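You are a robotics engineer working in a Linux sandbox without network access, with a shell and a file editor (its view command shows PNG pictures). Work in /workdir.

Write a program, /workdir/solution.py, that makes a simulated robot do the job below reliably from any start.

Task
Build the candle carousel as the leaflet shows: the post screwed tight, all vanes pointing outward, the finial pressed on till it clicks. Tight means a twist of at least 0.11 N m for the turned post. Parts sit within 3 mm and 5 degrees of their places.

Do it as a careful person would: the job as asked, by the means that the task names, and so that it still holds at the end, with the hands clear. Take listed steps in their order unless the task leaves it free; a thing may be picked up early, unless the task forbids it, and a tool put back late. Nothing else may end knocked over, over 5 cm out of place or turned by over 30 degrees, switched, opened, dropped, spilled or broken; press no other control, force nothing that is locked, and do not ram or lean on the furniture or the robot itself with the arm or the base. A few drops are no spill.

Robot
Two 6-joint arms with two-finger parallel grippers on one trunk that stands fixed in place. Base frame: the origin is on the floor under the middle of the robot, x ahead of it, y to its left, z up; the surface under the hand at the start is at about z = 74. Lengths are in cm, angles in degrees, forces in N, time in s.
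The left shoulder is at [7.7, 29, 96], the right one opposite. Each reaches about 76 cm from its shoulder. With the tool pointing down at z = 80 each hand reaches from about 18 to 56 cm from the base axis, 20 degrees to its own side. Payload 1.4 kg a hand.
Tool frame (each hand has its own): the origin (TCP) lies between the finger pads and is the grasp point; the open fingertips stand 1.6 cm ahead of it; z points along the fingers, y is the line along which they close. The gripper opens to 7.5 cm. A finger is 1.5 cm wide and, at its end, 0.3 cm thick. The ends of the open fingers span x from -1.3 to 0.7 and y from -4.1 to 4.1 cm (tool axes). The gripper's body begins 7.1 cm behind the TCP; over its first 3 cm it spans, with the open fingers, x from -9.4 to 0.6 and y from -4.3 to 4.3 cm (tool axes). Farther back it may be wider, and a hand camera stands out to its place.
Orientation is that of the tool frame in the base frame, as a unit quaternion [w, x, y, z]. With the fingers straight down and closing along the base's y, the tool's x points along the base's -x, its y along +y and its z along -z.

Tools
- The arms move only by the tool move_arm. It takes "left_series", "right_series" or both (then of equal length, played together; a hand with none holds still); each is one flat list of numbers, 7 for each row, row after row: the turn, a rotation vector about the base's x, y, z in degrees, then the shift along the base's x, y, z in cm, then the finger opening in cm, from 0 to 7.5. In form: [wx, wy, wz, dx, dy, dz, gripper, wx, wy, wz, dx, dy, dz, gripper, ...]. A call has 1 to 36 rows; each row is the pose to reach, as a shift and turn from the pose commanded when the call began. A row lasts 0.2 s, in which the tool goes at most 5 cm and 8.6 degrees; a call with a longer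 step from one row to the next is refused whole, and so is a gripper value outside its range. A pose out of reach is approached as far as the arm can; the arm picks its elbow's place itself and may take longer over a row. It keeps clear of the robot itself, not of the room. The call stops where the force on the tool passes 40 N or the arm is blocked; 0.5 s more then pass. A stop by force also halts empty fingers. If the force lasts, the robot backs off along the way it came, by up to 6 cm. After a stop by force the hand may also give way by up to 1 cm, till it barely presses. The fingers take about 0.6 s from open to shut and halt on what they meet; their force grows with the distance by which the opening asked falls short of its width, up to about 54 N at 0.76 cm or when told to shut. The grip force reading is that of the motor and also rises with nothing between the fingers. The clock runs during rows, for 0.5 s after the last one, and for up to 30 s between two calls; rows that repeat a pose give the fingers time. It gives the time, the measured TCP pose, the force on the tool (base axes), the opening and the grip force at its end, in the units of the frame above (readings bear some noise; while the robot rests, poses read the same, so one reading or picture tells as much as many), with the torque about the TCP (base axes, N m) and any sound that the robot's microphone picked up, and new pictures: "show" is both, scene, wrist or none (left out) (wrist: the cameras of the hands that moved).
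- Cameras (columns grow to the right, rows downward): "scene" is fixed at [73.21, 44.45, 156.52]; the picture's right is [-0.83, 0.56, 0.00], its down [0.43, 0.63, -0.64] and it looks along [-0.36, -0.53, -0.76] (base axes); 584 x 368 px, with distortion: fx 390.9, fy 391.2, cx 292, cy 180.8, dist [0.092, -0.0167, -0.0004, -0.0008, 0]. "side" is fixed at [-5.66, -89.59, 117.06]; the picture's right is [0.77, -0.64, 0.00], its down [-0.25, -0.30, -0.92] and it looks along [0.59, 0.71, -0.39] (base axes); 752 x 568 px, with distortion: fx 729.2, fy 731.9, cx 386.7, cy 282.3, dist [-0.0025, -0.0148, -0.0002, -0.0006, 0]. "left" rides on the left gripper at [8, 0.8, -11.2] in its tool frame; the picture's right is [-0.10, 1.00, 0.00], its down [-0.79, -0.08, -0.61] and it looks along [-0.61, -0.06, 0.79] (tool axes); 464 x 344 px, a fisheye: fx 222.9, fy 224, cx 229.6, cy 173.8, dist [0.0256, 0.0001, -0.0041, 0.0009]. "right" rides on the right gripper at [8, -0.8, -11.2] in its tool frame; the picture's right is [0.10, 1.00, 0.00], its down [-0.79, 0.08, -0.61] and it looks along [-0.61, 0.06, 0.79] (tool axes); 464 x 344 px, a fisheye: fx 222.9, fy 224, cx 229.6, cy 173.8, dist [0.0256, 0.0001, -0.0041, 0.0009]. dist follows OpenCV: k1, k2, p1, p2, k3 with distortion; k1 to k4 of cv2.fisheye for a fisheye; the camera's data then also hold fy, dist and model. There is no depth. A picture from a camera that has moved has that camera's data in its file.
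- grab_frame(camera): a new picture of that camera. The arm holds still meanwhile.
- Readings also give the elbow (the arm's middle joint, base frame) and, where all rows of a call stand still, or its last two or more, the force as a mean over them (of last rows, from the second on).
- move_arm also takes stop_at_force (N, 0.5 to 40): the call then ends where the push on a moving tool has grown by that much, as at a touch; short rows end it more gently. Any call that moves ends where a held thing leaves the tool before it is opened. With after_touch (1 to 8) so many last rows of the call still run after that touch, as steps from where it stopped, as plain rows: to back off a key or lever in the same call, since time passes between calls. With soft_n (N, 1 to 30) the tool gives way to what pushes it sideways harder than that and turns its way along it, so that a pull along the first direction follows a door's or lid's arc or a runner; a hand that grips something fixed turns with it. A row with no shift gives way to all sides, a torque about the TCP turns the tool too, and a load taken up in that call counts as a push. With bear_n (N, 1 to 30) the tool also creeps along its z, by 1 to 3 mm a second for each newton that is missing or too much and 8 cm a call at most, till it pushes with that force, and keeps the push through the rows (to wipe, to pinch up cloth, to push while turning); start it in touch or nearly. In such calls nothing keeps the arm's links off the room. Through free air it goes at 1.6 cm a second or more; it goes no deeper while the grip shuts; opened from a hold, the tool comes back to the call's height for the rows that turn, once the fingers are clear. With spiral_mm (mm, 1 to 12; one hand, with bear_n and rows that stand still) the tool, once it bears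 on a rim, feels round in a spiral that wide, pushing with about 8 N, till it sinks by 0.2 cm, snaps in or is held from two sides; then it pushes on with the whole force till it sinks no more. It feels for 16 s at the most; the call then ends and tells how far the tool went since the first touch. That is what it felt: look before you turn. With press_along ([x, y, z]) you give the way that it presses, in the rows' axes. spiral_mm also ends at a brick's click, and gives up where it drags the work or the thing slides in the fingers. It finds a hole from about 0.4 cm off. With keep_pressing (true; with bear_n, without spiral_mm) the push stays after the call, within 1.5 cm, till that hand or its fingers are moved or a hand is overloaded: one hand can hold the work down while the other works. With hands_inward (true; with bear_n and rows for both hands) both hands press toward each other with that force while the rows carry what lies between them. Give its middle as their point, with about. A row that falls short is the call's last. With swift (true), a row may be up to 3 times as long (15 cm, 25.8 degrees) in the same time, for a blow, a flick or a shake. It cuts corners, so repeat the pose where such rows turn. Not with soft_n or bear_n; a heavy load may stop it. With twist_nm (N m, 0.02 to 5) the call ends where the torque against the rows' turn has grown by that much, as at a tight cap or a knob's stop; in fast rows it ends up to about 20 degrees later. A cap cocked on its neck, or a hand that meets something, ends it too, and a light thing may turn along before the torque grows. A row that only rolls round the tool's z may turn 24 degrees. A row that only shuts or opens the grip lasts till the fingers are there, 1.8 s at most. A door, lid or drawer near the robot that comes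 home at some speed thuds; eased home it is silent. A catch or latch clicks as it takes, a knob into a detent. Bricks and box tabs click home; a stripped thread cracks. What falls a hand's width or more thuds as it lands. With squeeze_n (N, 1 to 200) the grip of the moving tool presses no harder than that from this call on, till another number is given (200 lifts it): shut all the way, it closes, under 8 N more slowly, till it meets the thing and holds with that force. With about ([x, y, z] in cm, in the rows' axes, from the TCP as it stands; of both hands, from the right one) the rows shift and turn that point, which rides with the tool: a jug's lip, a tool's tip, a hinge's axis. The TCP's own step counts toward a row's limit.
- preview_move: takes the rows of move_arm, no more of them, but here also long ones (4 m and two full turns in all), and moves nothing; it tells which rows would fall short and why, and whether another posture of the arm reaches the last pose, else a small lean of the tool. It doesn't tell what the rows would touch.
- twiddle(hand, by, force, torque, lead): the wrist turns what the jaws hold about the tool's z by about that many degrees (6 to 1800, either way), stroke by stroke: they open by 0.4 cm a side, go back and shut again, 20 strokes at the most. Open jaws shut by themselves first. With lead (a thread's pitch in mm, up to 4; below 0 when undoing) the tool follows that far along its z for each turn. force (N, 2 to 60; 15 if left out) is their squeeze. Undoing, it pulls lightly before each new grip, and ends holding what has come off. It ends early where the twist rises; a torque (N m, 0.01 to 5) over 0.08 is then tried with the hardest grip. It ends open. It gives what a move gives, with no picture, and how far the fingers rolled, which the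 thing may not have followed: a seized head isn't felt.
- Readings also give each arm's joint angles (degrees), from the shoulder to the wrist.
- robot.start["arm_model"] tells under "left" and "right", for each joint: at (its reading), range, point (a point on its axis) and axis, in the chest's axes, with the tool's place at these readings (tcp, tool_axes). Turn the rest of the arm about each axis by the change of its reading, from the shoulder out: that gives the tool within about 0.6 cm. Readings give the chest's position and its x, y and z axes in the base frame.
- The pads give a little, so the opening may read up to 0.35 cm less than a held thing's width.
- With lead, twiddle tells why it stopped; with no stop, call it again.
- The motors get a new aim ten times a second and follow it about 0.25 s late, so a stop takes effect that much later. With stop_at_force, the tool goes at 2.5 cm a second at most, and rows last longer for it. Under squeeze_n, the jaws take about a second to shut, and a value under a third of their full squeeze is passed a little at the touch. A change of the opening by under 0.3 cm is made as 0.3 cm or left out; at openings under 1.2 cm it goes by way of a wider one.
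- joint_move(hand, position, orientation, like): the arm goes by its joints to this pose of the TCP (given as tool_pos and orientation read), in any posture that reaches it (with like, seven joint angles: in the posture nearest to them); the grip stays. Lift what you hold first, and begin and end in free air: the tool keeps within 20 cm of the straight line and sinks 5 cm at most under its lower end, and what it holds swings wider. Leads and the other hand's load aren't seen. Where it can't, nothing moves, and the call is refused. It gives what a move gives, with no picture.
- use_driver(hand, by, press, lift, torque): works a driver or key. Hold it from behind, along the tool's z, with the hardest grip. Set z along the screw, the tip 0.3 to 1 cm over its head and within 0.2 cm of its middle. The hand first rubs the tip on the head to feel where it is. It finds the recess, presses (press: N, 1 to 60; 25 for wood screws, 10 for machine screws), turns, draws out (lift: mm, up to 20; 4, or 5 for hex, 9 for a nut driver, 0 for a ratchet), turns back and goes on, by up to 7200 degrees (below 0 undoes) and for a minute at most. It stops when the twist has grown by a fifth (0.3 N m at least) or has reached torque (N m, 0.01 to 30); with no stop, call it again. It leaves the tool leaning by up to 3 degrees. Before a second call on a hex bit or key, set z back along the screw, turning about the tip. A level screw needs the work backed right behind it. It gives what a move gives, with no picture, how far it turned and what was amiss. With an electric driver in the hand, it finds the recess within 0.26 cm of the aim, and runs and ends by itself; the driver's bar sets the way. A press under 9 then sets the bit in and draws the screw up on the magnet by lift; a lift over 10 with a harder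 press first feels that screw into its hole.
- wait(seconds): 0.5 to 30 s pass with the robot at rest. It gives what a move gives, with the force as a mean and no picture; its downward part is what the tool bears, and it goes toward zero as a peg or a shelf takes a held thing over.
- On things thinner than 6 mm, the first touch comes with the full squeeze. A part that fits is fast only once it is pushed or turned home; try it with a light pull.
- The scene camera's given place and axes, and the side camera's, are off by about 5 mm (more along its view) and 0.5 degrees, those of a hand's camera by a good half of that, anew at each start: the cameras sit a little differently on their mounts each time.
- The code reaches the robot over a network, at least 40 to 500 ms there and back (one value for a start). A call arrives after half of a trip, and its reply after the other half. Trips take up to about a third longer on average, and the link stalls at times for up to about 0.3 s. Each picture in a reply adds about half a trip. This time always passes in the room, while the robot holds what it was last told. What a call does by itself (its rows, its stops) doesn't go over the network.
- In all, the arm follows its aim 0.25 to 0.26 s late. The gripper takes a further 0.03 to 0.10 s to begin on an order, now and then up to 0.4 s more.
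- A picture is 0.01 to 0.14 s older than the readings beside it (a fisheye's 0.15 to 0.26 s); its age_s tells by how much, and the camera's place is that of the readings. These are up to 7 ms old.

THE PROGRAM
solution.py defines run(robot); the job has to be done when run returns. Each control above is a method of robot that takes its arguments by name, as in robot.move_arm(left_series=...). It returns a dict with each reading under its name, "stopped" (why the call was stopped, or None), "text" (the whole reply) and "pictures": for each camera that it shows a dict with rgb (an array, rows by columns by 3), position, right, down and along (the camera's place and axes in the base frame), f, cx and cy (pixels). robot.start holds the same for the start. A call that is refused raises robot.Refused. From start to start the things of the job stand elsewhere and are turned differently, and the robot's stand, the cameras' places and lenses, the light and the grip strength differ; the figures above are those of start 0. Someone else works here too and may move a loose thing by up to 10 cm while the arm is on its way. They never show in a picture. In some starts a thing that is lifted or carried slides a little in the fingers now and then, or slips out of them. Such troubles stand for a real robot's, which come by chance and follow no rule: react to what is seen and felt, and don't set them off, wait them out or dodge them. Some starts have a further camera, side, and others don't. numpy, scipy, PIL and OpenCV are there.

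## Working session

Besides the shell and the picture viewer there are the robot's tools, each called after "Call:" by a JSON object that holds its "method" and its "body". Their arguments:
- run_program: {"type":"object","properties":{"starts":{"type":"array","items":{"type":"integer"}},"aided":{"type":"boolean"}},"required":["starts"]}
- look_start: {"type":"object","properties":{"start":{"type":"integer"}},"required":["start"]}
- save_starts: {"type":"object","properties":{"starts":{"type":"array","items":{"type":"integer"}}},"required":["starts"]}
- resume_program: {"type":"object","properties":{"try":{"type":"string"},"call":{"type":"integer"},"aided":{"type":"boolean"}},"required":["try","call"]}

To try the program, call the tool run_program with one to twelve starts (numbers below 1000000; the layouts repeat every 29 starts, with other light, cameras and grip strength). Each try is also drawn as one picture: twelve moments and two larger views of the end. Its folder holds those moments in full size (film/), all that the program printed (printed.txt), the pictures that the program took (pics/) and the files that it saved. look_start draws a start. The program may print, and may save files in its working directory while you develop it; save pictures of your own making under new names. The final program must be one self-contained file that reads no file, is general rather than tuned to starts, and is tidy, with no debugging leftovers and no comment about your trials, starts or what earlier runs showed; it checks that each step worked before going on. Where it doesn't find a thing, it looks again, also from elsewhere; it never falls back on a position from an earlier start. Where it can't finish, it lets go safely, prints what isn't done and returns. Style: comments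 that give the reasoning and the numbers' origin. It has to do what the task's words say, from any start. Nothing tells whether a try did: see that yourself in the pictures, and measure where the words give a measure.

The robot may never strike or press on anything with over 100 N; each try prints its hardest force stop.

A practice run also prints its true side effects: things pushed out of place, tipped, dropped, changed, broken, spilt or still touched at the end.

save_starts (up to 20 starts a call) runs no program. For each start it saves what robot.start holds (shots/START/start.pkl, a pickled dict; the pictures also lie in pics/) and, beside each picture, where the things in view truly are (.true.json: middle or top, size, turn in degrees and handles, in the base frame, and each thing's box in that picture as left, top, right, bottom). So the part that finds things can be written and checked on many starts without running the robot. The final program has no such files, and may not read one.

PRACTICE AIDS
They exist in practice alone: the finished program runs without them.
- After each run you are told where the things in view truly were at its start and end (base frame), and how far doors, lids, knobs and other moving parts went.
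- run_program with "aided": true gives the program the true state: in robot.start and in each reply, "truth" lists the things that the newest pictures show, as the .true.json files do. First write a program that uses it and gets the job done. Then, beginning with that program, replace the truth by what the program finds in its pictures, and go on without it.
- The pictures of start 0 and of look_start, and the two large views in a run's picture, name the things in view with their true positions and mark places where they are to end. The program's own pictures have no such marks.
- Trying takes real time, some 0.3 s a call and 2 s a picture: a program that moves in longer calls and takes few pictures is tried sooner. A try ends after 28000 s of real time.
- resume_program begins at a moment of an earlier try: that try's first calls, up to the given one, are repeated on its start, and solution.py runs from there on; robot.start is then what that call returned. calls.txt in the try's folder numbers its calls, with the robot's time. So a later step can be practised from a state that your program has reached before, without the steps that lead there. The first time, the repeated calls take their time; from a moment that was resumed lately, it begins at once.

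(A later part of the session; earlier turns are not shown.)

```bash
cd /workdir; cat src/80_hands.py
```

```text
# ---------------------------------------------------------------------------------------------
# Handling: choosing grasps, picking parts up and putting them down.
# ---------------------------------------------------------------------------------------------

BACK_OFF, LIFT = 3.5, 3.0       # cm from which a hand comes to a part, and a part to its place
ABSENT = 0.33                   # a thing that is there shows 0.6 to 0.9 of its edges; chance gives 0.2
EMPTY = 0.07                    # the fingers' gap with nothing between; a vane's blade reads 0.13
ANYWHERE = ()                   # in place of the poses in which to put a part down
HOP = 2.5                       # what speaks against putting a part down on the way (see rate)


def below(share, limit):
    return share is not None and share < limit


class Lost(Failed):
    """A part is not where it was thought to be."""

    def __init__(self, part):
        super().__init__(f"the {part.kind} is not where it was")
        self.part = part


class Blocked(Failed):
    """No hand can get at a part."""

    def __init__(self, part):
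        super().__init__(f"no way was found to take the {part.kind}")
        self.part = part


class Hands(Survey):
    site = None     # where the carousel is built

    # ----- planning -----

    def wheel(self):
        """The vanes in the hub. Plans for the next one leave them out, as they can be spun aside."""
        return [t for t in self.parts if t.kind == "vane" and t.host]

    def wheel_to_come(self, part):
        """The space that the vanes will fill by the time that this part is wanted."""
        clouds = [drum(11.8, 17.2, 19.8) + self.site] * (part.kind in ("vane", "finial"))
        return Solids.around(*clouds)

    def rate(self, arm, poses, grasps, which, scene, rise=LIFT, slew=0):
        """What speaks against holding a part at each of its poses (..., 4, 4) in each of the grasps:
        joints near their ends and little room. Infinite where the hand can't get there and away."""
        tools = slewed(poses[..., None, :, :] @ grasps.poses[which], slew)
        shape, tools = tools.shape[:-2], tools.reshape(-1, 4, 4)
        opening = np.broadcast_to(grasps.opening_for(which, slew), shape).ravel()
        cost, k = np.zeros(len(tools)), np.arange(len(tools))
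        for up, back, least, weight in ((0, 0, 0.08, 0.1), (0, BACK_OFF, 0.4, 0.2), (rise, 0, 0.2, 0.2),
                                        (rise / 2, 0, 0.08, 0.05), (0, BACK_OFF / 2, 0.08, 0.05)):
            joints = arm.solve(shift(z=up) @ tools[k] @ shift(z=-back))
            spare = spare_range(joints)
            k, joints, spare = k[spare > 0], joints[spare > 0], spare[spare > 0]
            room = self.room(arm, joints, scene, opening[k]) if len(k) else spare
            cost[k] += 0.9 / (spare + 2) + weight / np.maximum(room, least)
            k = k[room > least]
        # A hand that leans over to the other's side is in the way of that one's camera.
        out, across = np.full(len(tools), np.inf), -arm.side * (tools[:, 1, :3] @ [-4.4, 0, -12])
        out[k] = (cost + 0.04 * np.maximum(across + 3, 0))[k]
        return out.reshape(shape)

    def free_spots(self, part, scene, spacing):
        """Points on the bench top, and how much room there is round each. The edges are given a wide
        berth: what is nudged over one is gone for good."""
        points = self.bench_points(spacing, 0.0)
        local = moved(inverse(self.bench.pose), points)
        return points, np.min([scene.clearance(spheres(points + UP)[:, None], 12), local[:, 0] - 1.5,
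                               BENCH_HALF_WIDTH - 4 - np.abs(local[:, 1]),
                               norm(points - self.site) - (12 if part.kind != "base" else -np.inf)], 0)

    def rests(self, part, scene):
        """Poses in which the part could be put down, each in all the turns that look the same."""
        ways = [] if part.kind == "vane" else [ROUND]
        if part.kind in LIES:
            flips = turn(Z, [0] if part.kind == "vane" else [0, 180])
            yaws = turn(Z, np.arange(0, 360, 20) + self.random.uniform(0, 20))
            # A rocked finial offers fewer grasps; every other try reckons with that.
            lies = ROCKED if part.kind == "finial" and part.tries % 2 else LIES[part.kind]
            ways += [yaw @ lies @ flips for yaw in yaws]
        elif part.tilt > 45:
            ways += [yaw @ tipped @ ROUND for yaw in ROUND[::3] for tipped in TIPPED.get(part.kind, ())]
        points, free = self.free_spots(part, scene, 1.5)
        nearest, out = KDTree(points[:, :2]), []
        for way in ways:
            middle = moved(way[0], part.shape.middle[None])[0] * (1, 1, 0)
            off, k = nearest.query(points[:, None, :2] + (moved(way[0], part.shape.marks[:16]) - middle)[:, :2])
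            slack = (free[k] - off).min(1) - 1.2
            for arm in self.arms:       # with room round it, and about 39 cm out, where the hand is most nimble
                worth = np.minimum(slack, 3) - np.abs(norm(points[:, :2] - (6, 30 * arm.side)) - 39) / 4
                worth = np.where(slack > 0, worth + self.random.uniform(0, part.tries, len(points)), -np.inf)
                for _ in range(5 if way is ROUND else 3):
                    if worth.max() > -6:
                        spot = points[np.argmax(worth)]
                        out.append(shift(*(spot - middle)) @ way)
                        worth[norm(points - spot) < 8] = -np.inf
        if not out:
            raise Failed(f"there is no free spot for the {part.kind}")
        return out

    def neighbours(self, part, without=()):
        """The other loose parts. They are known less well than the racks, and a touch would move them."""
        return Solids.join(t.solids() for t in self.parts if t is not part and t not in without and not t.host)

    def picks(self, part, slew=0, without=(), more=()):
        """What speaks against each arm's taking the part, in each of its turns, in each grasp."""
        grasps, scene = GRASPS[part.kind], Solids.join([self.obstacles(but=[part] * (not slew) + list(without)), *more])
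        poses, every = part.pose @ grasps.turns, slice(None)
        hands = carried(slewed(poses[:, None] @ grasps.poses, slew), hand_spheres(grasps.opening_for(every, slew)))
        crowding = 1.5 * (1 - self.neighbours(part, without).clearance(hands, 1))
        return grasps.cost + crowding + [self.rate(arm, poses, grasps, every, scene, LIFT, slew) for arm in self.arms]

    def choose(self, part, seats, rise, clear_site=False):
        """How to go on with a loose part: how to take it (see pick), and where to put it down first
        (None if it can go straight to a seat)."""
        grasps, scene = GRASPS[part.kind], self.obstacles(but=[part])
        every, fitting = np.arange(len(grasps.cost)), np.flatnonzero(grasps.fits)
        if part.kind not in ("vane", "base", "hub") and part.tilt > 3:     # so that the pads can close level
            part.pose, part.anchor = frame(-UP, part.pose[:3, 2], part.pose[:3, 3]), None
        if part.anchor is None:     # nothing lies in the bench top, whatever a far look said
            part.pose = shift(z=max(-self.bench.height_of(part), 0)) @ part.pose
        picks = self.picks(part)
        finish = np.full((2, len(every)), np.inf)
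        at_seat = self.obstacles(but=[part] + self.wheel()) if part.kind == "vane" else scene
        finish[:, fitting] = [self.rate(arm, seats, grasps, fitting, at_seat, rise).min(0) for arm in self.arms]
        onward, spot = finish + (np.inf if clear_site else 0), np.full(finish.shape, -1)
        if (picks.min(1) + onward).min() > (HOP + 3 if part.kind != "base" else 99):
            rests = self.rests(part, scene)
            first = np.cumsum([0] + [len(r) for r in rests[:-1]])
            crowded = Solids.join([scene, self.neighbours(part).grown(0.7)]
                                  + [self.wheel_to_come(part)] * (clear_site or bool(self.wheel())))
            at = np.array([np.minimum.reduceat(self.rate(arm, np.concatenate(rests), grasps, every, crowded), first)
                           for arm in self.arms])
            later = finish if np.isfinite(finish).any() else np.where(grasps.fits, 0, np.inf)[None]
            for _ in range(3):      # the least still to come from each rest, over up to three more picks
                rest_cost = (at + grasps.cost + later[:, None]).min((0, 2)) + HOP
                via = at + rest_cost[:, None]
                later = np.minimum(later, via.min(1))
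            spot = np.where(via.min(1) < onward, via.argmin(1), -1)
            onward = np.minimum(onward, via.min(1))
        # A far part that lies crosswise is taken askew, which only does for moving it.
        askew = ((0,), (15, -15), (30, -30), (45, -45))[:1 if part.tilt < 20 or part.kind == "base" else 4]
        # If no grasp leads anywhere, even with its neighbours moved, it is let fall in the open.
        for anyhow, slews in product((False, True)[:1 + (part.tries > 0 and part.kind != "base")], askew):
            if slews[0]:
                onward, spot = via.min(1), via.argmin(1)
            total = np.array([self.picks(part, slew) if slew else picks for slew in slews])
            total += 0 if anyhow else onward[:, None]
            total += self.random.uniform(0, 1.5 * part.tries, total.shape)      # after a failure, try another way
            if np.isfinite(total.min()):
                s, a, k, g = np.unravel_index(np.argmin(total), total.shape)
                rest = ANYWHERE if anyhow else None if spot[a, g] < 0 else rests[spot[a, g]]
                return (self.arms[a], g, grasps.turns[k], slews[s]), rest
        raise Blocked(part)

    # ----- looking closely -----

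    def match(self, views, doubts, reaches, guesses=()):
        """Fit the things in doubts, and the cameras, to the views. Returns for each thing how well the
        pictures bear it out, or None if they show too little of it."""
        marks = [t for t in self.things() if t not in doubts and (t.in_hand is None or t in [v.arm.held for v in views])
                 and min(norm(t.middle - v.pose[:3, 3]) for v in views) < 30 + t.shape.size]

        def state():
            return [(v, "slip", v.slip) for v in views] + [(t, name, getattr(t, name)) for t in self.parts
                                                           for name in ("pose", "seat", "in_hand", "anchor")]

        def fitted(start, doubts, reaches):
            for entry in start:
                setattr(*entry)
            adjust(views, doubts, self.things(), reaches, marks)
            scene = Solids.join(t.solids() for t in self.things())
            shares = {t: support(views, t, scene) for t in doubts}
            worth = sum(share * min(count, 60) for share, count in shares.values())
            return worth, {t: share if count > 12 else None for t, (share, count) in shares.items()}, state()

        before = state()
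        worth, shares, after = fitted(before, doubts, reaches)
        worst = min(doubts, key=lambda t: 1 if shares[t] is None else shares[t])
        if below(shares[worst], 0.8 if worst.rocks else 0.55):      # it may have moved beyond the fit's reach
            cameras = [(v, "slip", v.slip) for v in views]      # or it went astray while these were still off
            fitted(before, doubts, ())
            loose, changes = {**doubts, worst: worst.doubt}, [cameras, *worst.other_guesses(), *guesses]
            best = max((fitted(before + change, loose, (9, 6, 3, 2)) for change in changes), key=lambda fit: fit[0])
            trace("guessed", worst.kind, round(shares[worst], 2), round(worth), round(best[0]))
            # A held part would also gain by merely showing more of itself from behind the fingers.
            if best[0] > worth + 5 and (worst.in_hand is None or not below(best[1][worst], shares[worst] + 0.08)):
                worth, shares, after = best
        fitted(after, doubts, ())
        for hub in doubts:      # a bare hub looks much the same however it has spun, but for its holes
            if hub.kind == "hub" and hub.host and not any(t.host is hub for t in self.parts) and shares[hub]:
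                turn_to_holes(views, hub)
                if support(views, hub, Solids.join(t.solids() for t in self.things()))[0] > shares[hub] + 0.02:
                    trace("HOLES", numbers(inverse(hub.host.pose @ hub.seat) @ hub.pose))
                    hub.seat, hub.anchor = inverse(hub.host.pose) @ hub.pose, None
                carry_along(self.parts)
        return shares

    def look(self, arms, doubts, reaches=(7, 5, 3, 2), guesses=()):
        """Take a picture with each of these hands, match it, and correct the hand's place by it."""
        self.views = [self.snap(arm) for arm in arms]
        shares = self.match(self.views, doubts, reaches, guesses)
        for view in self.views:
            view.arm.fix = motion(numbers(view.pose @ inverse(view.model) @ view.fix))     # kept a true rotation
        return shares

    def expect(self, arms, doubts, reaches=(7, 5, 3, 2), guesses=()):
        """Look, and raise Lost for a thing that plainly isn't there."""
        before = {t: (t.pose, t.seat) for t in doubts}
        shares = self.look(arms, doubts, reaches, guesses)
        trace("look", " ".join(f"{t.kind} {shares[t] and round(shares[t], 2)} {np.round(t.pose[:3, 3] - before[t][0][:3, 3], 2)}" for t in doubts))
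        for t, share in shares.items():
            if below(share, ABSENT):
                shot(self, t, 6)
                t.pose, t.seat = before[t]
                carry_along(self.parts)
                raise Lost(t)
        return shares

    # ----- picking and placing -----

    def set_grip(self, arm, opening, **options):
        arm.grip = float(np.clip(opening, 0, 7.5))
        for _ in range(2):
            with suppress(Stopped):     # as when the pads slip off an edge; the opening will tell
                return self.send(arm, np.array([arm.aim] * 3), **options)

    def shut(self, arm, squeeze):
        """Under a set squeeze the jaws take a second, which is two such calls."""
        for _ in range(2):
            self.set_grip(arm, 0, squeeze_n=squeeze)

    def reach(self, arm, T, opening=None, but=()):
        """Bring the tool to a pose by a free way, with the other arm out of it."""
        arm.fix = np.eye(4)
        if opening is not None:
            arm.grip = arm.gap = opening
        goal = arm.solve(T)
        if spare_range(goal) < -3:
            raise Failed(f"the {arm.name} arm can't reach that far")
        other = self.other(arm)
        if other.held is None and other.solids().clearance(arm.spheres(goal), 9) < 8:
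            self.rest(other)
        if not self.travel(arm, goal, but):
            self.rest(other)
            if not self.travel(arm, goal, but):
                raise Failed(f"the {arm.name} arm has no free way")

    def retreat(self, arm, way):
        """Shift the tool by this, or by as much of it as the arm's range allows."""
        for share in (1, 0.75, 0.5, 0.25):
            if spare_range(arm.solve(shift(*share * way) @ arm.pose)) > -4:
                return self.glide(arm, shift(*share * way) @ arm.pose)

    def close_on(self, arm, tool, squeeze, width):
        """Shut the fingers at this tool pose. Tells whether they hold something of that width; the
        pads give by up to 0.35 cm under the hardest grip."""
        self.glide(arm, tool, 0.3)
        self.trim(arm, tool, FINGERTIP * UP, (2, 2, 2, 0.13, 0.13, 0.11), 3)
        self.shut(arm, squeeze)
        trace("closed", arm.gap, numbers(inverse(tool) @ arm.pose))
        return arm.gap > EMPTY and (-0.4 if squeeze > 100 else -0.25) < arm.gap - width < 0.25

    def pick(self, part, arm, grasp, twist, slew):
        grasps = GRASPS[part.kind]
        hold, opening = twist @ grasps.poses[grasp], grasps.opening_for(grasp, slew)
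        planned = slewed(part.pose @ hold, slew)

        def tool():
            """It follows the part as that is seen better, but not so far that the plan no longer holds."""
            T = slewed(part.pose @ hold, slew)
            joints = arm.solve(T[None])
            if (spare_range(joints)[0] < -5 or norm(numbers(inverse(planned) @ T)[:3]) > 20
                    or self.room(arm, joints, self.obstacles(but=[part]), opening)[0] < -0.35):
                raise Failed(f"the {part.kind} lies otherwise than it seemed")
            return T

        trace("pick", part.kind, arm.name, grasp, slew, np.round(part.middle, 1), round(angle((part.pose @ hold)[:3, 2], -UP)))
        self.reach(arm, planned @ shift(z=-BACK_OFF), opening)
        self.expect([arm], {part: part.doubt / 2})
        self.glide(arm, tool() @ shift(z=-1.2))
        with suppress(Lost):        # in the hand's shade too little of it may show; the fingers will tell
            self.expect([arm], {part: part.doubt / 4}, (4, 3, 2))
        if not self.close_on(arm, tool(), grasps.squeeze, grasps.width[grasp]):
            self.let_go(arm, max(opening, arm.gap + 1.5))
            raise Lost(part)
        # The pads square the part up and centre it; in their plane it stays where it lay.
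        slid = numbers(inverse(arm.pose) @ slewed(part.pose @ hold, slew)) * (0, 1, 0, 1, 0, 1)
        arm.held, arm.grasp, arm.grasp_spoilt = part, grasp, False
        if part.kind not in ("base", "hub"):    # it has no holes round it, so its turn may be counted from the grasp
            hold = grasps.poses[grasp]
        part.in_hand = part.anchor = motion(slid) @ inverse(hold)
        askew = [inverse(slewed(arm.pose, left)) @ arm.pose @ part.in_hand
                 for left in np.linspace(0, slew, 1 + abs(slew) // 8)[1:]]
        self.retreat(arm, LIFT * UP)
        self.expect([arm], {part: CARRIED}, guesses=[[(part, "in_hand", T), (part, "anchor", T)] for T in askew])

    def let_go(self, arm, opening):
        """Open and draw back along the fingers."""
        if arm.held is not None:
            arm.held.in_hand = arm.held.anchor = None
            arm.held = None
        self.set_grip(arm, opening)
        self.retreat(arm, -BACK_OFF * arm.pose[:3, 2])

    def best_of(self, arm, poses, rise):
        """That one of the held part's possible poses which suits the arm best, as it now holds it."""
        part, grasps = arm.held, GRASPS[arm.held.kind]
        as_held = Grasps([(inverse(part.in_hand), grasps.width[arm.grasp], grasps.slack[arm.grasp], 0, True)], 0)
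        scene = self.obstacles(but=[part])
        cost = self.rate(arm, poses, as_held, [0], scene, rise)[:, 0]
        if not np.isfinite(cost.min()):     # it sits a little otherwise than planned
            joints = arm.solve(poses @ as_held.poses[0])
            cost = np.where(spare_range(joints) > -3, 0, np.inf)
            cost[cost == 0] = -self.room(arm, joints[cost == 0], scene, as_held.opening[0])
            if cost.min() > 0.15:
                raise Failed(f"the {part.kind} can't be brought to its place as it is held")
        return int(np.argmin(cost))

    def landing(self, arm, poses):
        """The best of these poses on the bench, and how far over it the part must be let go for the
        fingers to keep clear."""
        for drop in (0, 0.35):
            with suppress(Failed):
                return poses[self.best_of(arm, shift(z=drop) @ poses, LIFT)], drop
        return poses[self.best_of(arm, shift(z=0.8) @ poses, LIFT)], 0.8

    def anywhere(self, arm):
        """Poses to get rid of the held part: as it would stand or lie, or else as it is held, to topple as it will."""
        part, scene = arm.held, self.obstacles(but=[arm.held])
        for upright in (True, False)[part.kind == "vane":]:
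            with suppress(Failed):
                poses = np.concatenate([T for T in self.rests(part, scene) if T[0, 2, 2] > 0.99 or not upright])
                self.landing(arm, poses)
                return poses
        lowest = min(*moved(part.pose, part.shape.points)[:, 2], *carried(arm.pose, hand_spheres(arm.gap))[:, 2])
        spots, free = self.free_spots(part, scene, 4.0)
        spots = spots[free > min(part.shape.size + 4, free.max() - 1)]
        return (shift(*spots.T)[:, None] @ ROUND @ shift(*-part.middle[:2], -lowest) @ part.pose).reshape(-1, 4, 4)

    def put_down(self, arm, poses=ANYWHERE):
        part = arm.held
        if poses is ANYWHERE:
            arm.grasp_spoilt, poses = True, self.anywhere(arm)
        pose, drop = self.landing(arm, poses)
        trace("put", part.kind, np.round(pose[:3, 3], 1), round(angle(pose[:3, 2], UP)), drop)
        self.reach(arm, shift(z=LIFT) @ pose @ inverse(part.in_hand))
        try:
            self.expect([arm], {part: CARRIED})
        except Lost:
            if not arm.grasp_spoilt:
                raise
            drop = 0.8      # however it sits between the fingers, it has to be got rid of
        self.glide(arm, shift(z=drop + 0.7) @ pose @ inverse(part.in_hand))
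        self.glide(arm, shift(z=drop - 0.25) @ pose @ inverse(part.in_hand), 0.25, learn=False)
        trace("down", numbers(inverse(pose) @ part.pose))
        self.glide(arm, arm.pose, learn=False)      # or the hand would plunge as it opens
        yaw = numbers(part.pose @ inverse(pose))[2]
        part.pose = shift(*(part.pose - pose)[:2, 3]) @ shift(*pose[:3, 3]) @ turn(Z, yaw) @ shift(*-pose[:3, 3]) @ pose
        self.let_go(arm, max(GRASPS[part.kind].opening[arm.grasp], arm.gap + 1.1))
        self.expect([arm], {part: STANDING * (1 if part.tilt < 1 else (30, 30, 1, 1, 1, 5))}, (12, 7, 4, 2))

    def move_aside(self, part, seats):
        """Put a part down at a free spot, from which it is easy to take it to one of the seats."""
        self.current = part
        take, rest = self.choose(part, seats, LIFT, clear_site=True)
        self.pick(part, *take)
        self.put_down(take[0], rest)

    def fetch(self, part, seats, rise, make_ready=None):
        """Get the part into a hand in a grasp that can take it to one of the seats. Returns the arm.
        make_ready(arm, grasp) is called while both hands are still free."""
        for arm in self.arms:
            if arm.held is part:
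                return arm
            if arm.held is not None:
                self.put_down(arm)
        for _ in range(5):
            take, rest = self.choose(part, seats, rise)
            if rest is None and make_ready:
                make_ready(*take[:2])
            self.pick(part, *take)
            if rest is None:
                return take[0]
            self.put_down(take[0], rest)
        raise Failed(f"the {part.kind} could not be turned the right way")
```

View /workdir/runs/046_start249/film.png

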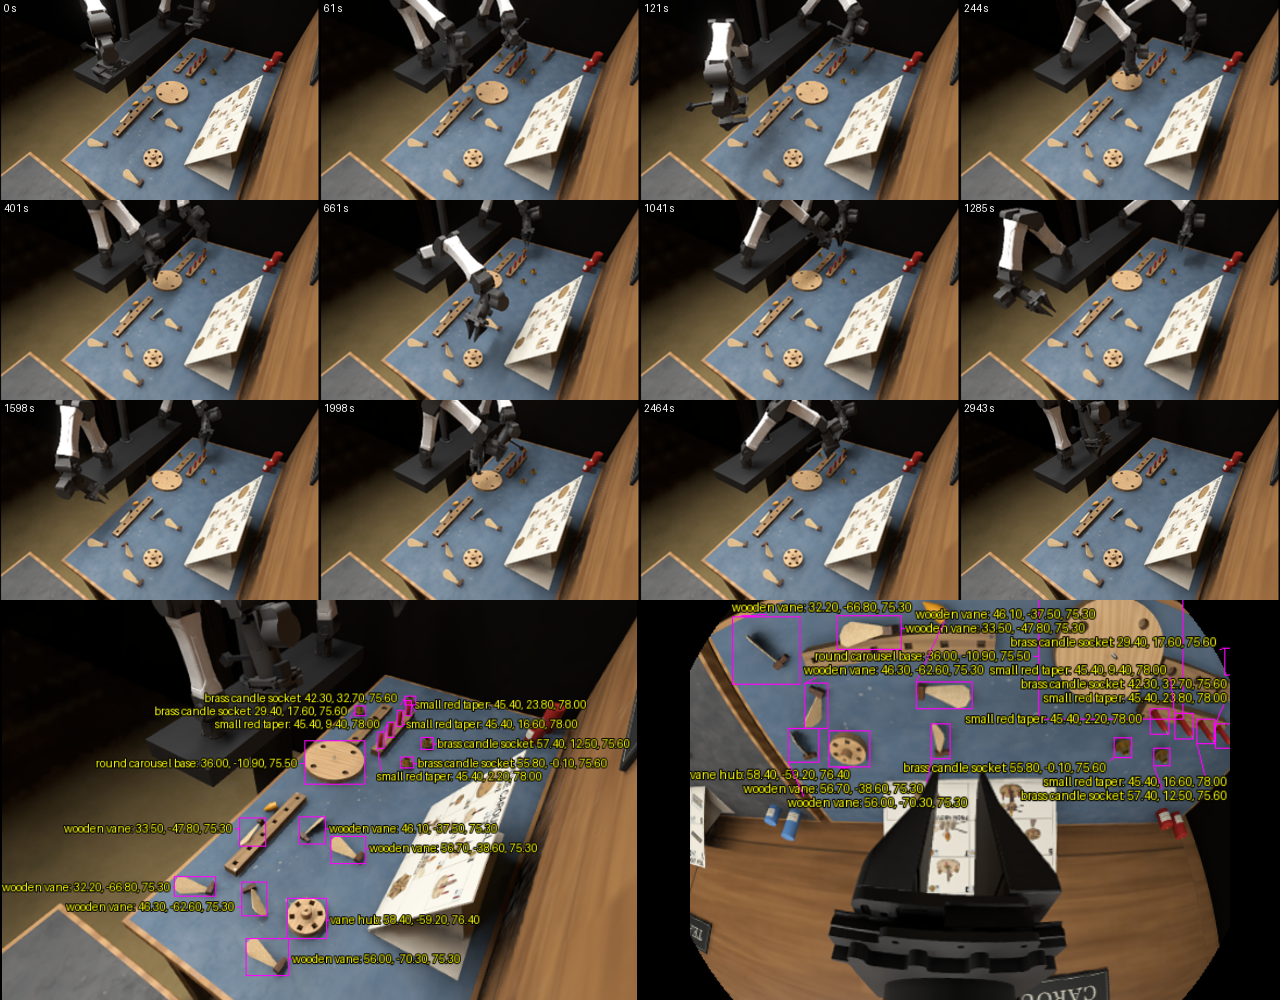

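View /workdir/runs/046_start233/film.png

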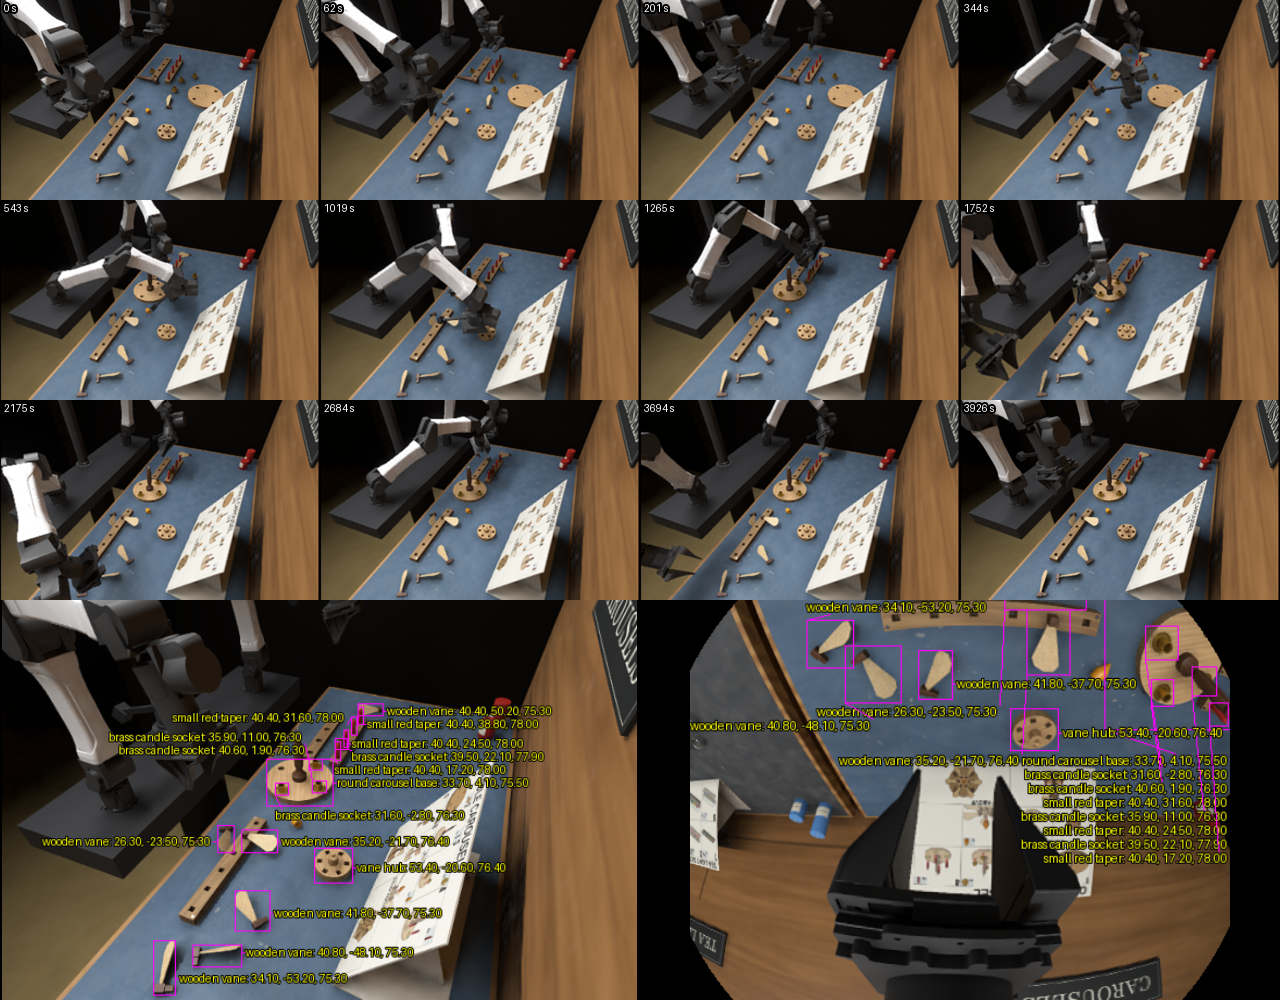

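```bash
cd /workdir && awk '$2>240 && $2<330' runs/046_start249/calls.txt | tr '\n' ';'; echo; ls runs/046_start249/pics/*.png | xargs -n1 basename | sort -n | sed -n 35,75p | tr '\n' ' '; grep -n joint_move runs/046_start233/calls.txt | tr '\n' ';'; cat src/60_cell.py
```

```text
85 243.7 s move_arm;86 243.9 s grab_frame;87 246.0 s move_arm;88 246.3 s grab_frame;89 248.5 s move_arm;90 250.0 s move_arm;91 251.4 s move_arm;92 253.6 s move_arm;93 253.8 s grab_frame;94 261.8 s move_arm;95 262.1 s grab_frame;96 264.3 s move_arm;97 266.2 s move_arm;98 267.6 s move_arm;99 269.1 s move_arm;100 271.8 s move_arm;101 272.0 s grab_frame;102 285.2 s move_arm;103 287.1 s move_arm;104 287.4 s grab_frame;105 289.7 s move_arm;106 290.0 s grab_frame;107 292.1 s move_arm;108 293.7 s move_arm;109 295.3 s move_arm;110 296.9 s move_arm;111 298.5 s move_arm;112 299.9 s move_arm;113 302.2 s move_arm;114 302.5 s grab_frame;115 306.9 s move_arm;116 309.4 s move_arm;117 310.3 s joint_move;118 311.9 s move_arm;119 313.3 s move_arm;120 314.9 s move_arm;121 317.2 s move_arm;122 321.9 s move_arm;123 322.2 s grab_frame;124 329.3 s move_arm;125 329.5 s grab_frame;
100_right.png 107_right.png 110_left.png 112_left.png 117_left.png 120_left.png 126_left.png 130_left.png 132_left.png 141_left.png 151_left.png 153_left.png 155_right.png 157_left.png 160_right.png 162_left.png 164_right.png 167_left.png 169_right.png 171_left.png 173_right.png 176_left.png 178_right.png 180_left.png 184_right.png 186_left.png 188_right.png 190_left.png 193_right.png 195_left.png 197_right.png 200_left.png 203_right.png 205_left.png 207_right.png 209_left.png 212_right.png 214_left.png 216_right.png 220_left.png 222_right.png 77:77 238.3 s joint_move;389:389 919.2 s joint_move;454:454 1061.9 s joint_move;

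# ---------------------------------------------------------------------------------------------
# The work cell: moving the arms among the things, and taking pictures of them.
# ---------------------------------------------------------------------------------------------

SWEEP = np.array([0.75, 0.7, 0.6, 0.42, 0.3, 0.2])  # cm that the hand sweeps for each joint's degree
REST = np.array([-8.0, -5, 95, 72, 90, 0])          # joints with the hand raised, out to its own side
BERTH = 1.3                                         # cm kept from everything on the way


class Cell:
    def __init__(self, robot):
        self.robot = robot
        self.arms = [Arm(name, robot.start) for name in SIDES]
        self.bench, self.parts = None, []
        self.clutter = Solids.around()      # what was seen but is none of the parts
        self.tries = {}                     # for each kind, the failures with the one that was last lost
        self.clicked = False
        self.random = np.random.default_rng(0)
        self.lens = View(robot.start["pictures"]["left"], *self.arms)

    def other(self, arm):
        return self.arms[arm is self.arms[0]]

    def the(self, kind):
        return next(t for t in self.parts if t.kind == kind)

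    def things(self):
        return [self.bench] + self.parts

    def obstacles(self, arm=None, but=()):
        """All that the arm could touch, the other arm included, less the things named."""
        solids = [TRUNK, self.clutter]
        solids += [t.solids() for t in self.parts if t not in but and not (arm and arm.held is t)]
        if self.bench is None:      # till the bench is found, keep high and near
            solids.append(Solids.around(box((15, 100), (-90, 90), (70, 85)), box((56, 100), (-90, 90), (70, 104)),
                                        box((0, 100), (50, 90), (70, 160))))
        else:
            solids += [self.bench.furniture()] + [self.bench.solids()] * (self.bench not in but)
        return Solids.join(solids + ([self.other(arm).solids()] if arm else []))

    @staticmethod
    def load(arm):
        return None if arm.held is None else carried(arm.held.in_hand, arm.held.shape.skin)

    @staticmethod
    def room(arm, joints, scene, gap=None, load=None):
        """How far the arm, at each of these joint angles, stays from the scene, the bench top and itself."""
        balls = arm.spheres(joints, gap, load)
        F = arm.frames(joints)
        hand = moved(F[-1], np.array([(8, 0, -11.2), (0, 0, 0), (-4.4, 0, -7)]))
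        upper, fore = moved(inverse(F[1]), hand), moved(inverse(F[2]), hand)
        to_upper = norm(upper - np.clip(upper, 0, [0, 0, UPPER_ARM])).min(-1) - 10
        to_fore = norm(fore - np.clip(fore, [0, 0, FOREARM[2]], FOREARM)).min(-1) - 7
        return np.min([scene.clearance(balls), (balls[..., 2] - balls[..., 3]).min(-1) - TABLE, to_upper, to_fore], 0)

    # ----- moving -----

    def note(self, reply):
        self.clicked |= any(sound in str(reply.get("heard")) for sound in ("snap", "click"))
        for arm in self.arms:
            arm.take(reply)
            if arm.held is not None:
                arm.held.pose = arm.pose @ arm.held.in_hand
        return reply

    def send(self, arm, aims, **options):
        """Play these aims. A stop sets both arms' aims to where they are; a row that falls short
        leaves this arm's somewhere on the way."""
        aims = arm.rows(aims)
        for at in range(0, len(aims), ROWS):
            reply = self.note(self.robot.move_arm(**arm.series(aims[at:at + ROWS]), **options))
            arm.aim = aims[at:at + ROWS][-1]
            if reply["stopped"] or "out of reach" in reply["text"]:
                trace("STOP", arm.aim, arm.read, said(reply))
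                if reply["stopped"]:
                    self.other(arm).relax()
                self.renew_aim(arm)
                raise Stopped(f"the {arm.name} arm was stopped: {reply['stopped'] or 'out of reach'}")
        return reply

    def renew_aim(self, arm):
        """Rows count from the commanded pose; a joint move to where the arm stands makes that known again."""
        arm.relax()
        for aim in (arm.read, np.clip(arm.read, *PLAN_RANGE)):
            T = links(arm.side, aim)[-1]
            x, y, z, w = Rotation.from_matrix(T[:3, :3]).as_quat()
            with suppress(self.robot.Refused):
                self.note(self.robot.joint_move(hand=arm.name, position=T[:3, 3].tolist(), orientation=[w, x, y, z],
                                                like=np.insert(aim, 2, 0).tolist()))
                arm.aim, arm.adrift = aim, False
                trace("renewed", aim, arm.read)
                return
        arm.adrift = True

    def follow(self, arm, path, learn=True, push=0.0, **options):
        """Go through these true joint angles, one for each row, pushing down with so many newtons."""
        if not np.isfinite(path).all():
            raise Failed(f"the {arm.name} arm can't reach that far")
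        before = arm.joints
        aims, way, run = arm.aims_for(path)
        strain = arm.strain_for(path, -push * UP)
        ramp = np.minimum(np.arange(1, len(path) + 1) / min(len(path), 5), 1)[:, None]
        aims += ramp * strain + (1 - ramp) * arm.strain
        arm.strain = strain[-1]
        reply = self.send(arm, np.vstack([aims, aims[-1]]), **options)
        # The gears' play is taken up in the way that a joint last truly moved.
        arm.play = np.where(run > 0.8, way, np.clip(arm.play + (arm.joints - before) / 0.12, -1, 1))
        miss = path[-1] - arm.joints
        if learn and not push:      # friction is known only roughly, so the leads are kept up to date
            miss = np.clip(miss, -0.6, 0.6) * (run > 0.8)
            arm.lead += miss * np.where(WAYS == way, 0.25, 0.1)
            arm.lead = WAYS * np.clip(WAYS * arm.lead, 0, 2.2 * FRICTION)
        self.note(reply)
        return reply

    def glide(self, arm, T, step=0.5, **options):
        """Take the tool straight to the pose T."""
        way = numbers(inverse(arm.pose) @ T)
        path = arm.solve(between(arm.pose, T, max(2, int(np.ceil(max(norm(way[3:]), norm(way[:3]) / 5) / step)))))
        if spare_range(path).min() < -5:
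            raise Failed(f"the {arm.name} arm can't reach that far")
        return self.follow(arm, path, **options)

    def trim(self, arm, T, point=np.zeros(3), within=(0.6, 0.6, 1.0, 0.06, 0.06, 0.1), tries=4):
        """Bring a point of the tool to where it is at the tool pose T, within the given turns and
        shifts (base axes). A joint that moves lands about 0.14 degrees off, so each try uses those
        few joints that promise the least error."""
        for attempt in range(tries + 1):
            now = moved(arm.pose, point[None])[0]
            error = np.r_[numbers(T @ inverse(arm.pose))[:3], moved(T, point[None])[0] - now] / within
            if np.abs(error).max() < 1 or attempt == tries:
                return
            points, axes = joint_axes(arm.side, arm.joints)
            J = np.c_[axes, np.radians(np.cross(axes, now - points))].T / np.array(within)[:, None]
            choices = []
            for used in np.stack(grid(*[(False, True)] * 6), -1)[1:]:
                step = np.zeros(6)
                step[used] = np.linalg.lstsq(J[:, used], error, rcond=None)[0]
                stuck = np.maximum(0.25 - np.abs(step), 0)      # a short step may not break away at all
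                scatter = (used * (0.14 ** 2 + stuck ** 2) * (J * J).sum(0)).sum()
                choices.append((norm(error - J @ step) ** 2 + scatter, step))
            step = min(choices, key=lambda choice: choice[0])[1]
            self.follow(arm, arm.joints + np.outer([0.1, 0.55, 1], step), learn=False)

    def route(self, arm, goal, scene, berth):
        """Joint angles, row by row, on a free way to the goal; None if there is none."""
        start, load = arm.joints, self.load(arm)
        ends = np.array([start, goal])
        end_room = self.room(arm, ends, scene, load=load) - 0.1

        def leg(a, b):
            q = a + np.linspace(0, 1, int(np.abs(b - a) @ SWEEP / 1.5) + 2)[:, None] * (b - a)
            room = self.room(arm, q, scene, load=load)
            need = np.minimum((end_room + 0.12 * np.abs(q[:, None] - ends) @ SWEEP).min(1), berth)
            return (q, room) if (room >= need).all() else None

        def free(q):
            q = np.clip(q[spare_range(q) > -15], *PLAN_RANGE)
            return q[self.room(arm, q, scene, load=load) > berth] if len(q) else q

        def way_out(q):
            """Small steps from a tight place toward more room and height."""
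            steps = [q]
            for _ in range(14):
                near = np.clip(self.random.normal(steps[-1], 0.45 / SWEEP, (70, 6)), *PLAN_RANGE)
                room = self.room(arm, near, scene, load=load)
                steps.append(near[np.argmax(room + 0.1 * arm.frames(near)[-1][:, 2, 3])])
                if room.max() > 2.5:
                    break
            return steps[1:]

        T = arm.frames(ends)[-1]
        vias = [arm.solve(shift(z=z) @ T @ shift(z=-back)) for z, back in ((4, 0), (9, 0), (15, 0), (0, 5), (6, 7))]
        vias = np.vstack(vias + [ends - [0, lift, 0, 0, 0, 0] for lift in (10, 22, 35)] + [arm.trail])
        nodes, legs = ends, {}
        for stage in range(4):      # straight, then by the likely places, then by more and more drawn ones
            if stage == 1:
                nodes = np.vstack([nodes, free(np.vstack([vias, REST]))])
            elif stage:
                outs = way_out(start) + way_out(goal)
                drawn = self.random.choice(np.vstack([vias, ends, ends]), 70 * stage - 80)
                nodes = np.vstack([nodes, outs, free(self.random.normal(drawn, 12 * berth))])
            # A long leg from a tight place is unlikely to be free.
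            tight = 1 / (np.maximum(self.room(arm, nodes, scene, load=load), 0) + 0.3)
            apart = cdist(nodes * SWEEP, nodes * SWEEP)
            cost, close = apart * (0.3 + np.maximum.outer(tight, tight)) + 2, np.exp(-(apart / 10) ** 2)
            for _ in range(40):
                # A leg that is blocked also speaks against the legs that run close by it.
                weights = cost.copy()
                for (a, b), found in legs.items():
                    if found is None:
                        weights += 12 * np.outer(close[a], close[b])
                for pair, found in legs.items():
                    weights[pair] = 0 if found is None else cost[pair]
                came_from, chain = dijkstra(weights, indices=0, return_predecessors=True)[1], [1]
                while chain[0] > 0:
                    chain.insert(0, came_from[chain[0]])
                if chain[0] < 0:
                    break
                for pair in zip(chain, chain[1:]):
                    if pair not in legs:
                        legs[pair] = leg(*nodes[list(pair)])
                    if legs[pair] is None:
                        break
                else:
                    joints, room = zip(*(legs[pair] for pair in zip(chain, chain[1:])))
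                    return self.paced(np.concatenate(joints), np.concatenate(room), load)
        return None

    @staticmethod
    def paced(q, room, load):
        """Rows along a way: the lagging joints cut corners, so they are short where room is scarce."""
        gone = np.r_[0, np.cumsum(np.abs(np.diff(q, axis=0)) @ SWEEP + 1e-9)]
        stride = np.minimum(0.8 + 2.0 * np.maximum(ndimage.minimum_filter1d(room, 7), 0), 7 if load is None else 5)
        stride = np.minimum(stride, np.minimum(2 + gone, 0.8 + 0.6 * (gone[-1] - gone)))
        rows = np.r_[0, np.cumsum(np.diff(gone) / stride[1:])]
        at = np.linspace(0, rows[-1], int(rows[-1]) + 2)[1:]
        return np.stack([np.interp(at, rows, angles) for angles in q.T], -1)

    def travel(self, arm, goal, but=()):
        """Go to these joint angles by a free way. Tells whether there was one."""
        scene = self.obstacles(arm, but)
        for berth in (BERTH, BERTH / 3):
            path = self.route(arm, goal, scene, berth)
            if path is not None:
                break
        else:
            return False
        arm.trail = path[::-2][:8]
        self.follow(arm, path)
        if np.abs(arm.joints - goal) @ SWEEP > 6:
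            self.renew_aim(arm)
            raise Failed(f"the {arm.name} arm fell short of its goal")
        return True

    def rest(self, arm):
        def went(one):
            return np.abs(one.joints - REST) @ SWEEP < 5 or self.travel(one, REST)

        if not (went(arm) or went(self.other(arm)) and went(arm)):      # the other arm may lie over it
            raise Failed(f"the {arm.name} arm has no free way back")

    # ----- looking -----

    def snap(self, arm):
        picture = self.robot.grab_frame(camera=arm.name)["pictures"][arm.name]
        return View(picture, arm, self.other(arm))

    def in_sight(self, cameras, points):
        """What each camera pose tells of each point, if that lies where the hand leaves the picture free."""
        P = moved(inverse(cameras), points)
        uv = self.lens.project(P)
        across, down = np.moveaxis((uv - self.lens.centre) / self.lens.focal, -1, 0)
        free = self.lens.framed(P, uv, 30) & ((down < -0.15) | (np.abs(across) > 0.62 + 0.7 * down))
        return tells_of(points - cameras[:, None, :3, 3]) * free[..., None, None]

    def viewpoint(self, arm, points, known, distance, unhidden=None, shun=()):
        """Move the arm's camera to where it adds most to what is known of the points.

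        known holds an information matrix for each point and is brought up to date. With unhidden,
        solids, a point counts only where these leave it in sight; such looks are hard to come by,
        so the picture's sides are tried too, and the best are refined. shun is kept clear of."""
        draw, scene = self.random.uniform, Solids.join([self.obstacles(arm), *shun])
        floor = known + 0.02 * np.eye(3)

        def sees(cameras):
            if unhidden is None:
                return np.ones((len(cameras), len(points)))
            return np.reshape([~unhidden.hide(points, eye) for eye in cameras[:, :3, 3]], (-1, len(points)))

        def drawn(count, across, down):
            eyes = (shift(*points[self.random.integers(len(points), size=700)].T) @ turn(Z, draw(0, 360, 700))
                    @ turn(Y, draw(5, 82, 700)) @ shift(z=draw(*distance, 700)) @ turn(X, 180))
            chance = sees(eyes).mean(1) ** 2 + 1e-9
            eyes = eyes[self.random.choice(len(eyes), count, p=chance / chance.sum())] @ turn(Z, draw(0, 360, count))
            return arm.solve(eyes @ turn(Y, draw(*across, count)) @ turn(X, draw(*down, count)) @ inverse(arm.camera))

        def ranked(joints, most):
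            joints = joints[spare_range(joints) > 0][:most]
            if len(joints):
                joints = joints[self.room(arm, joints, scene, load=self.load(arm)) > 2.2]
            cameras = arm.frames(joints)[-1] @ arm.camera
            tells = self.in_sight(cameras, points) * sees(cameras)[..., None, None]
            gain = (np.linalg.slogdet(floor + tells)[1] - np.linalg.slogdet(floor)[1]).sum(1)
            worth = (gain * (1 - 0.0012 * np.abs(joints - arm.joints) @ SWEEP)
                     * (norm(cameras[:, :3, 3] - points.mean(0)) > distance[0]))
            return [(worth[k], joints[k], tells[k]) for k in np.argsort(-worth)[:8] if worth[k] > 0]

        if unhidden is None:
            best = ranked(drawn(4000, (-22, 22), (-32, -12)), 400)
        else:
            best = []
            for _ in range(3):
                best = best or ranked(drawn(16000, (-56, 56), (-34, 16)), 1500)
            for spread_by in (7, 4) if best else ():
                near = np.repeat([joints for _, joints, _ in best], 200 // len(best), 0)
                best = sorted(best + ranked(self.random.normal(near, spread_by), 200), key=lambda b: -b[0])[:8]
        for _, joints, tells in best:
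            if self.travel(arm, joints):
                known += tells
                return True
        return False
```

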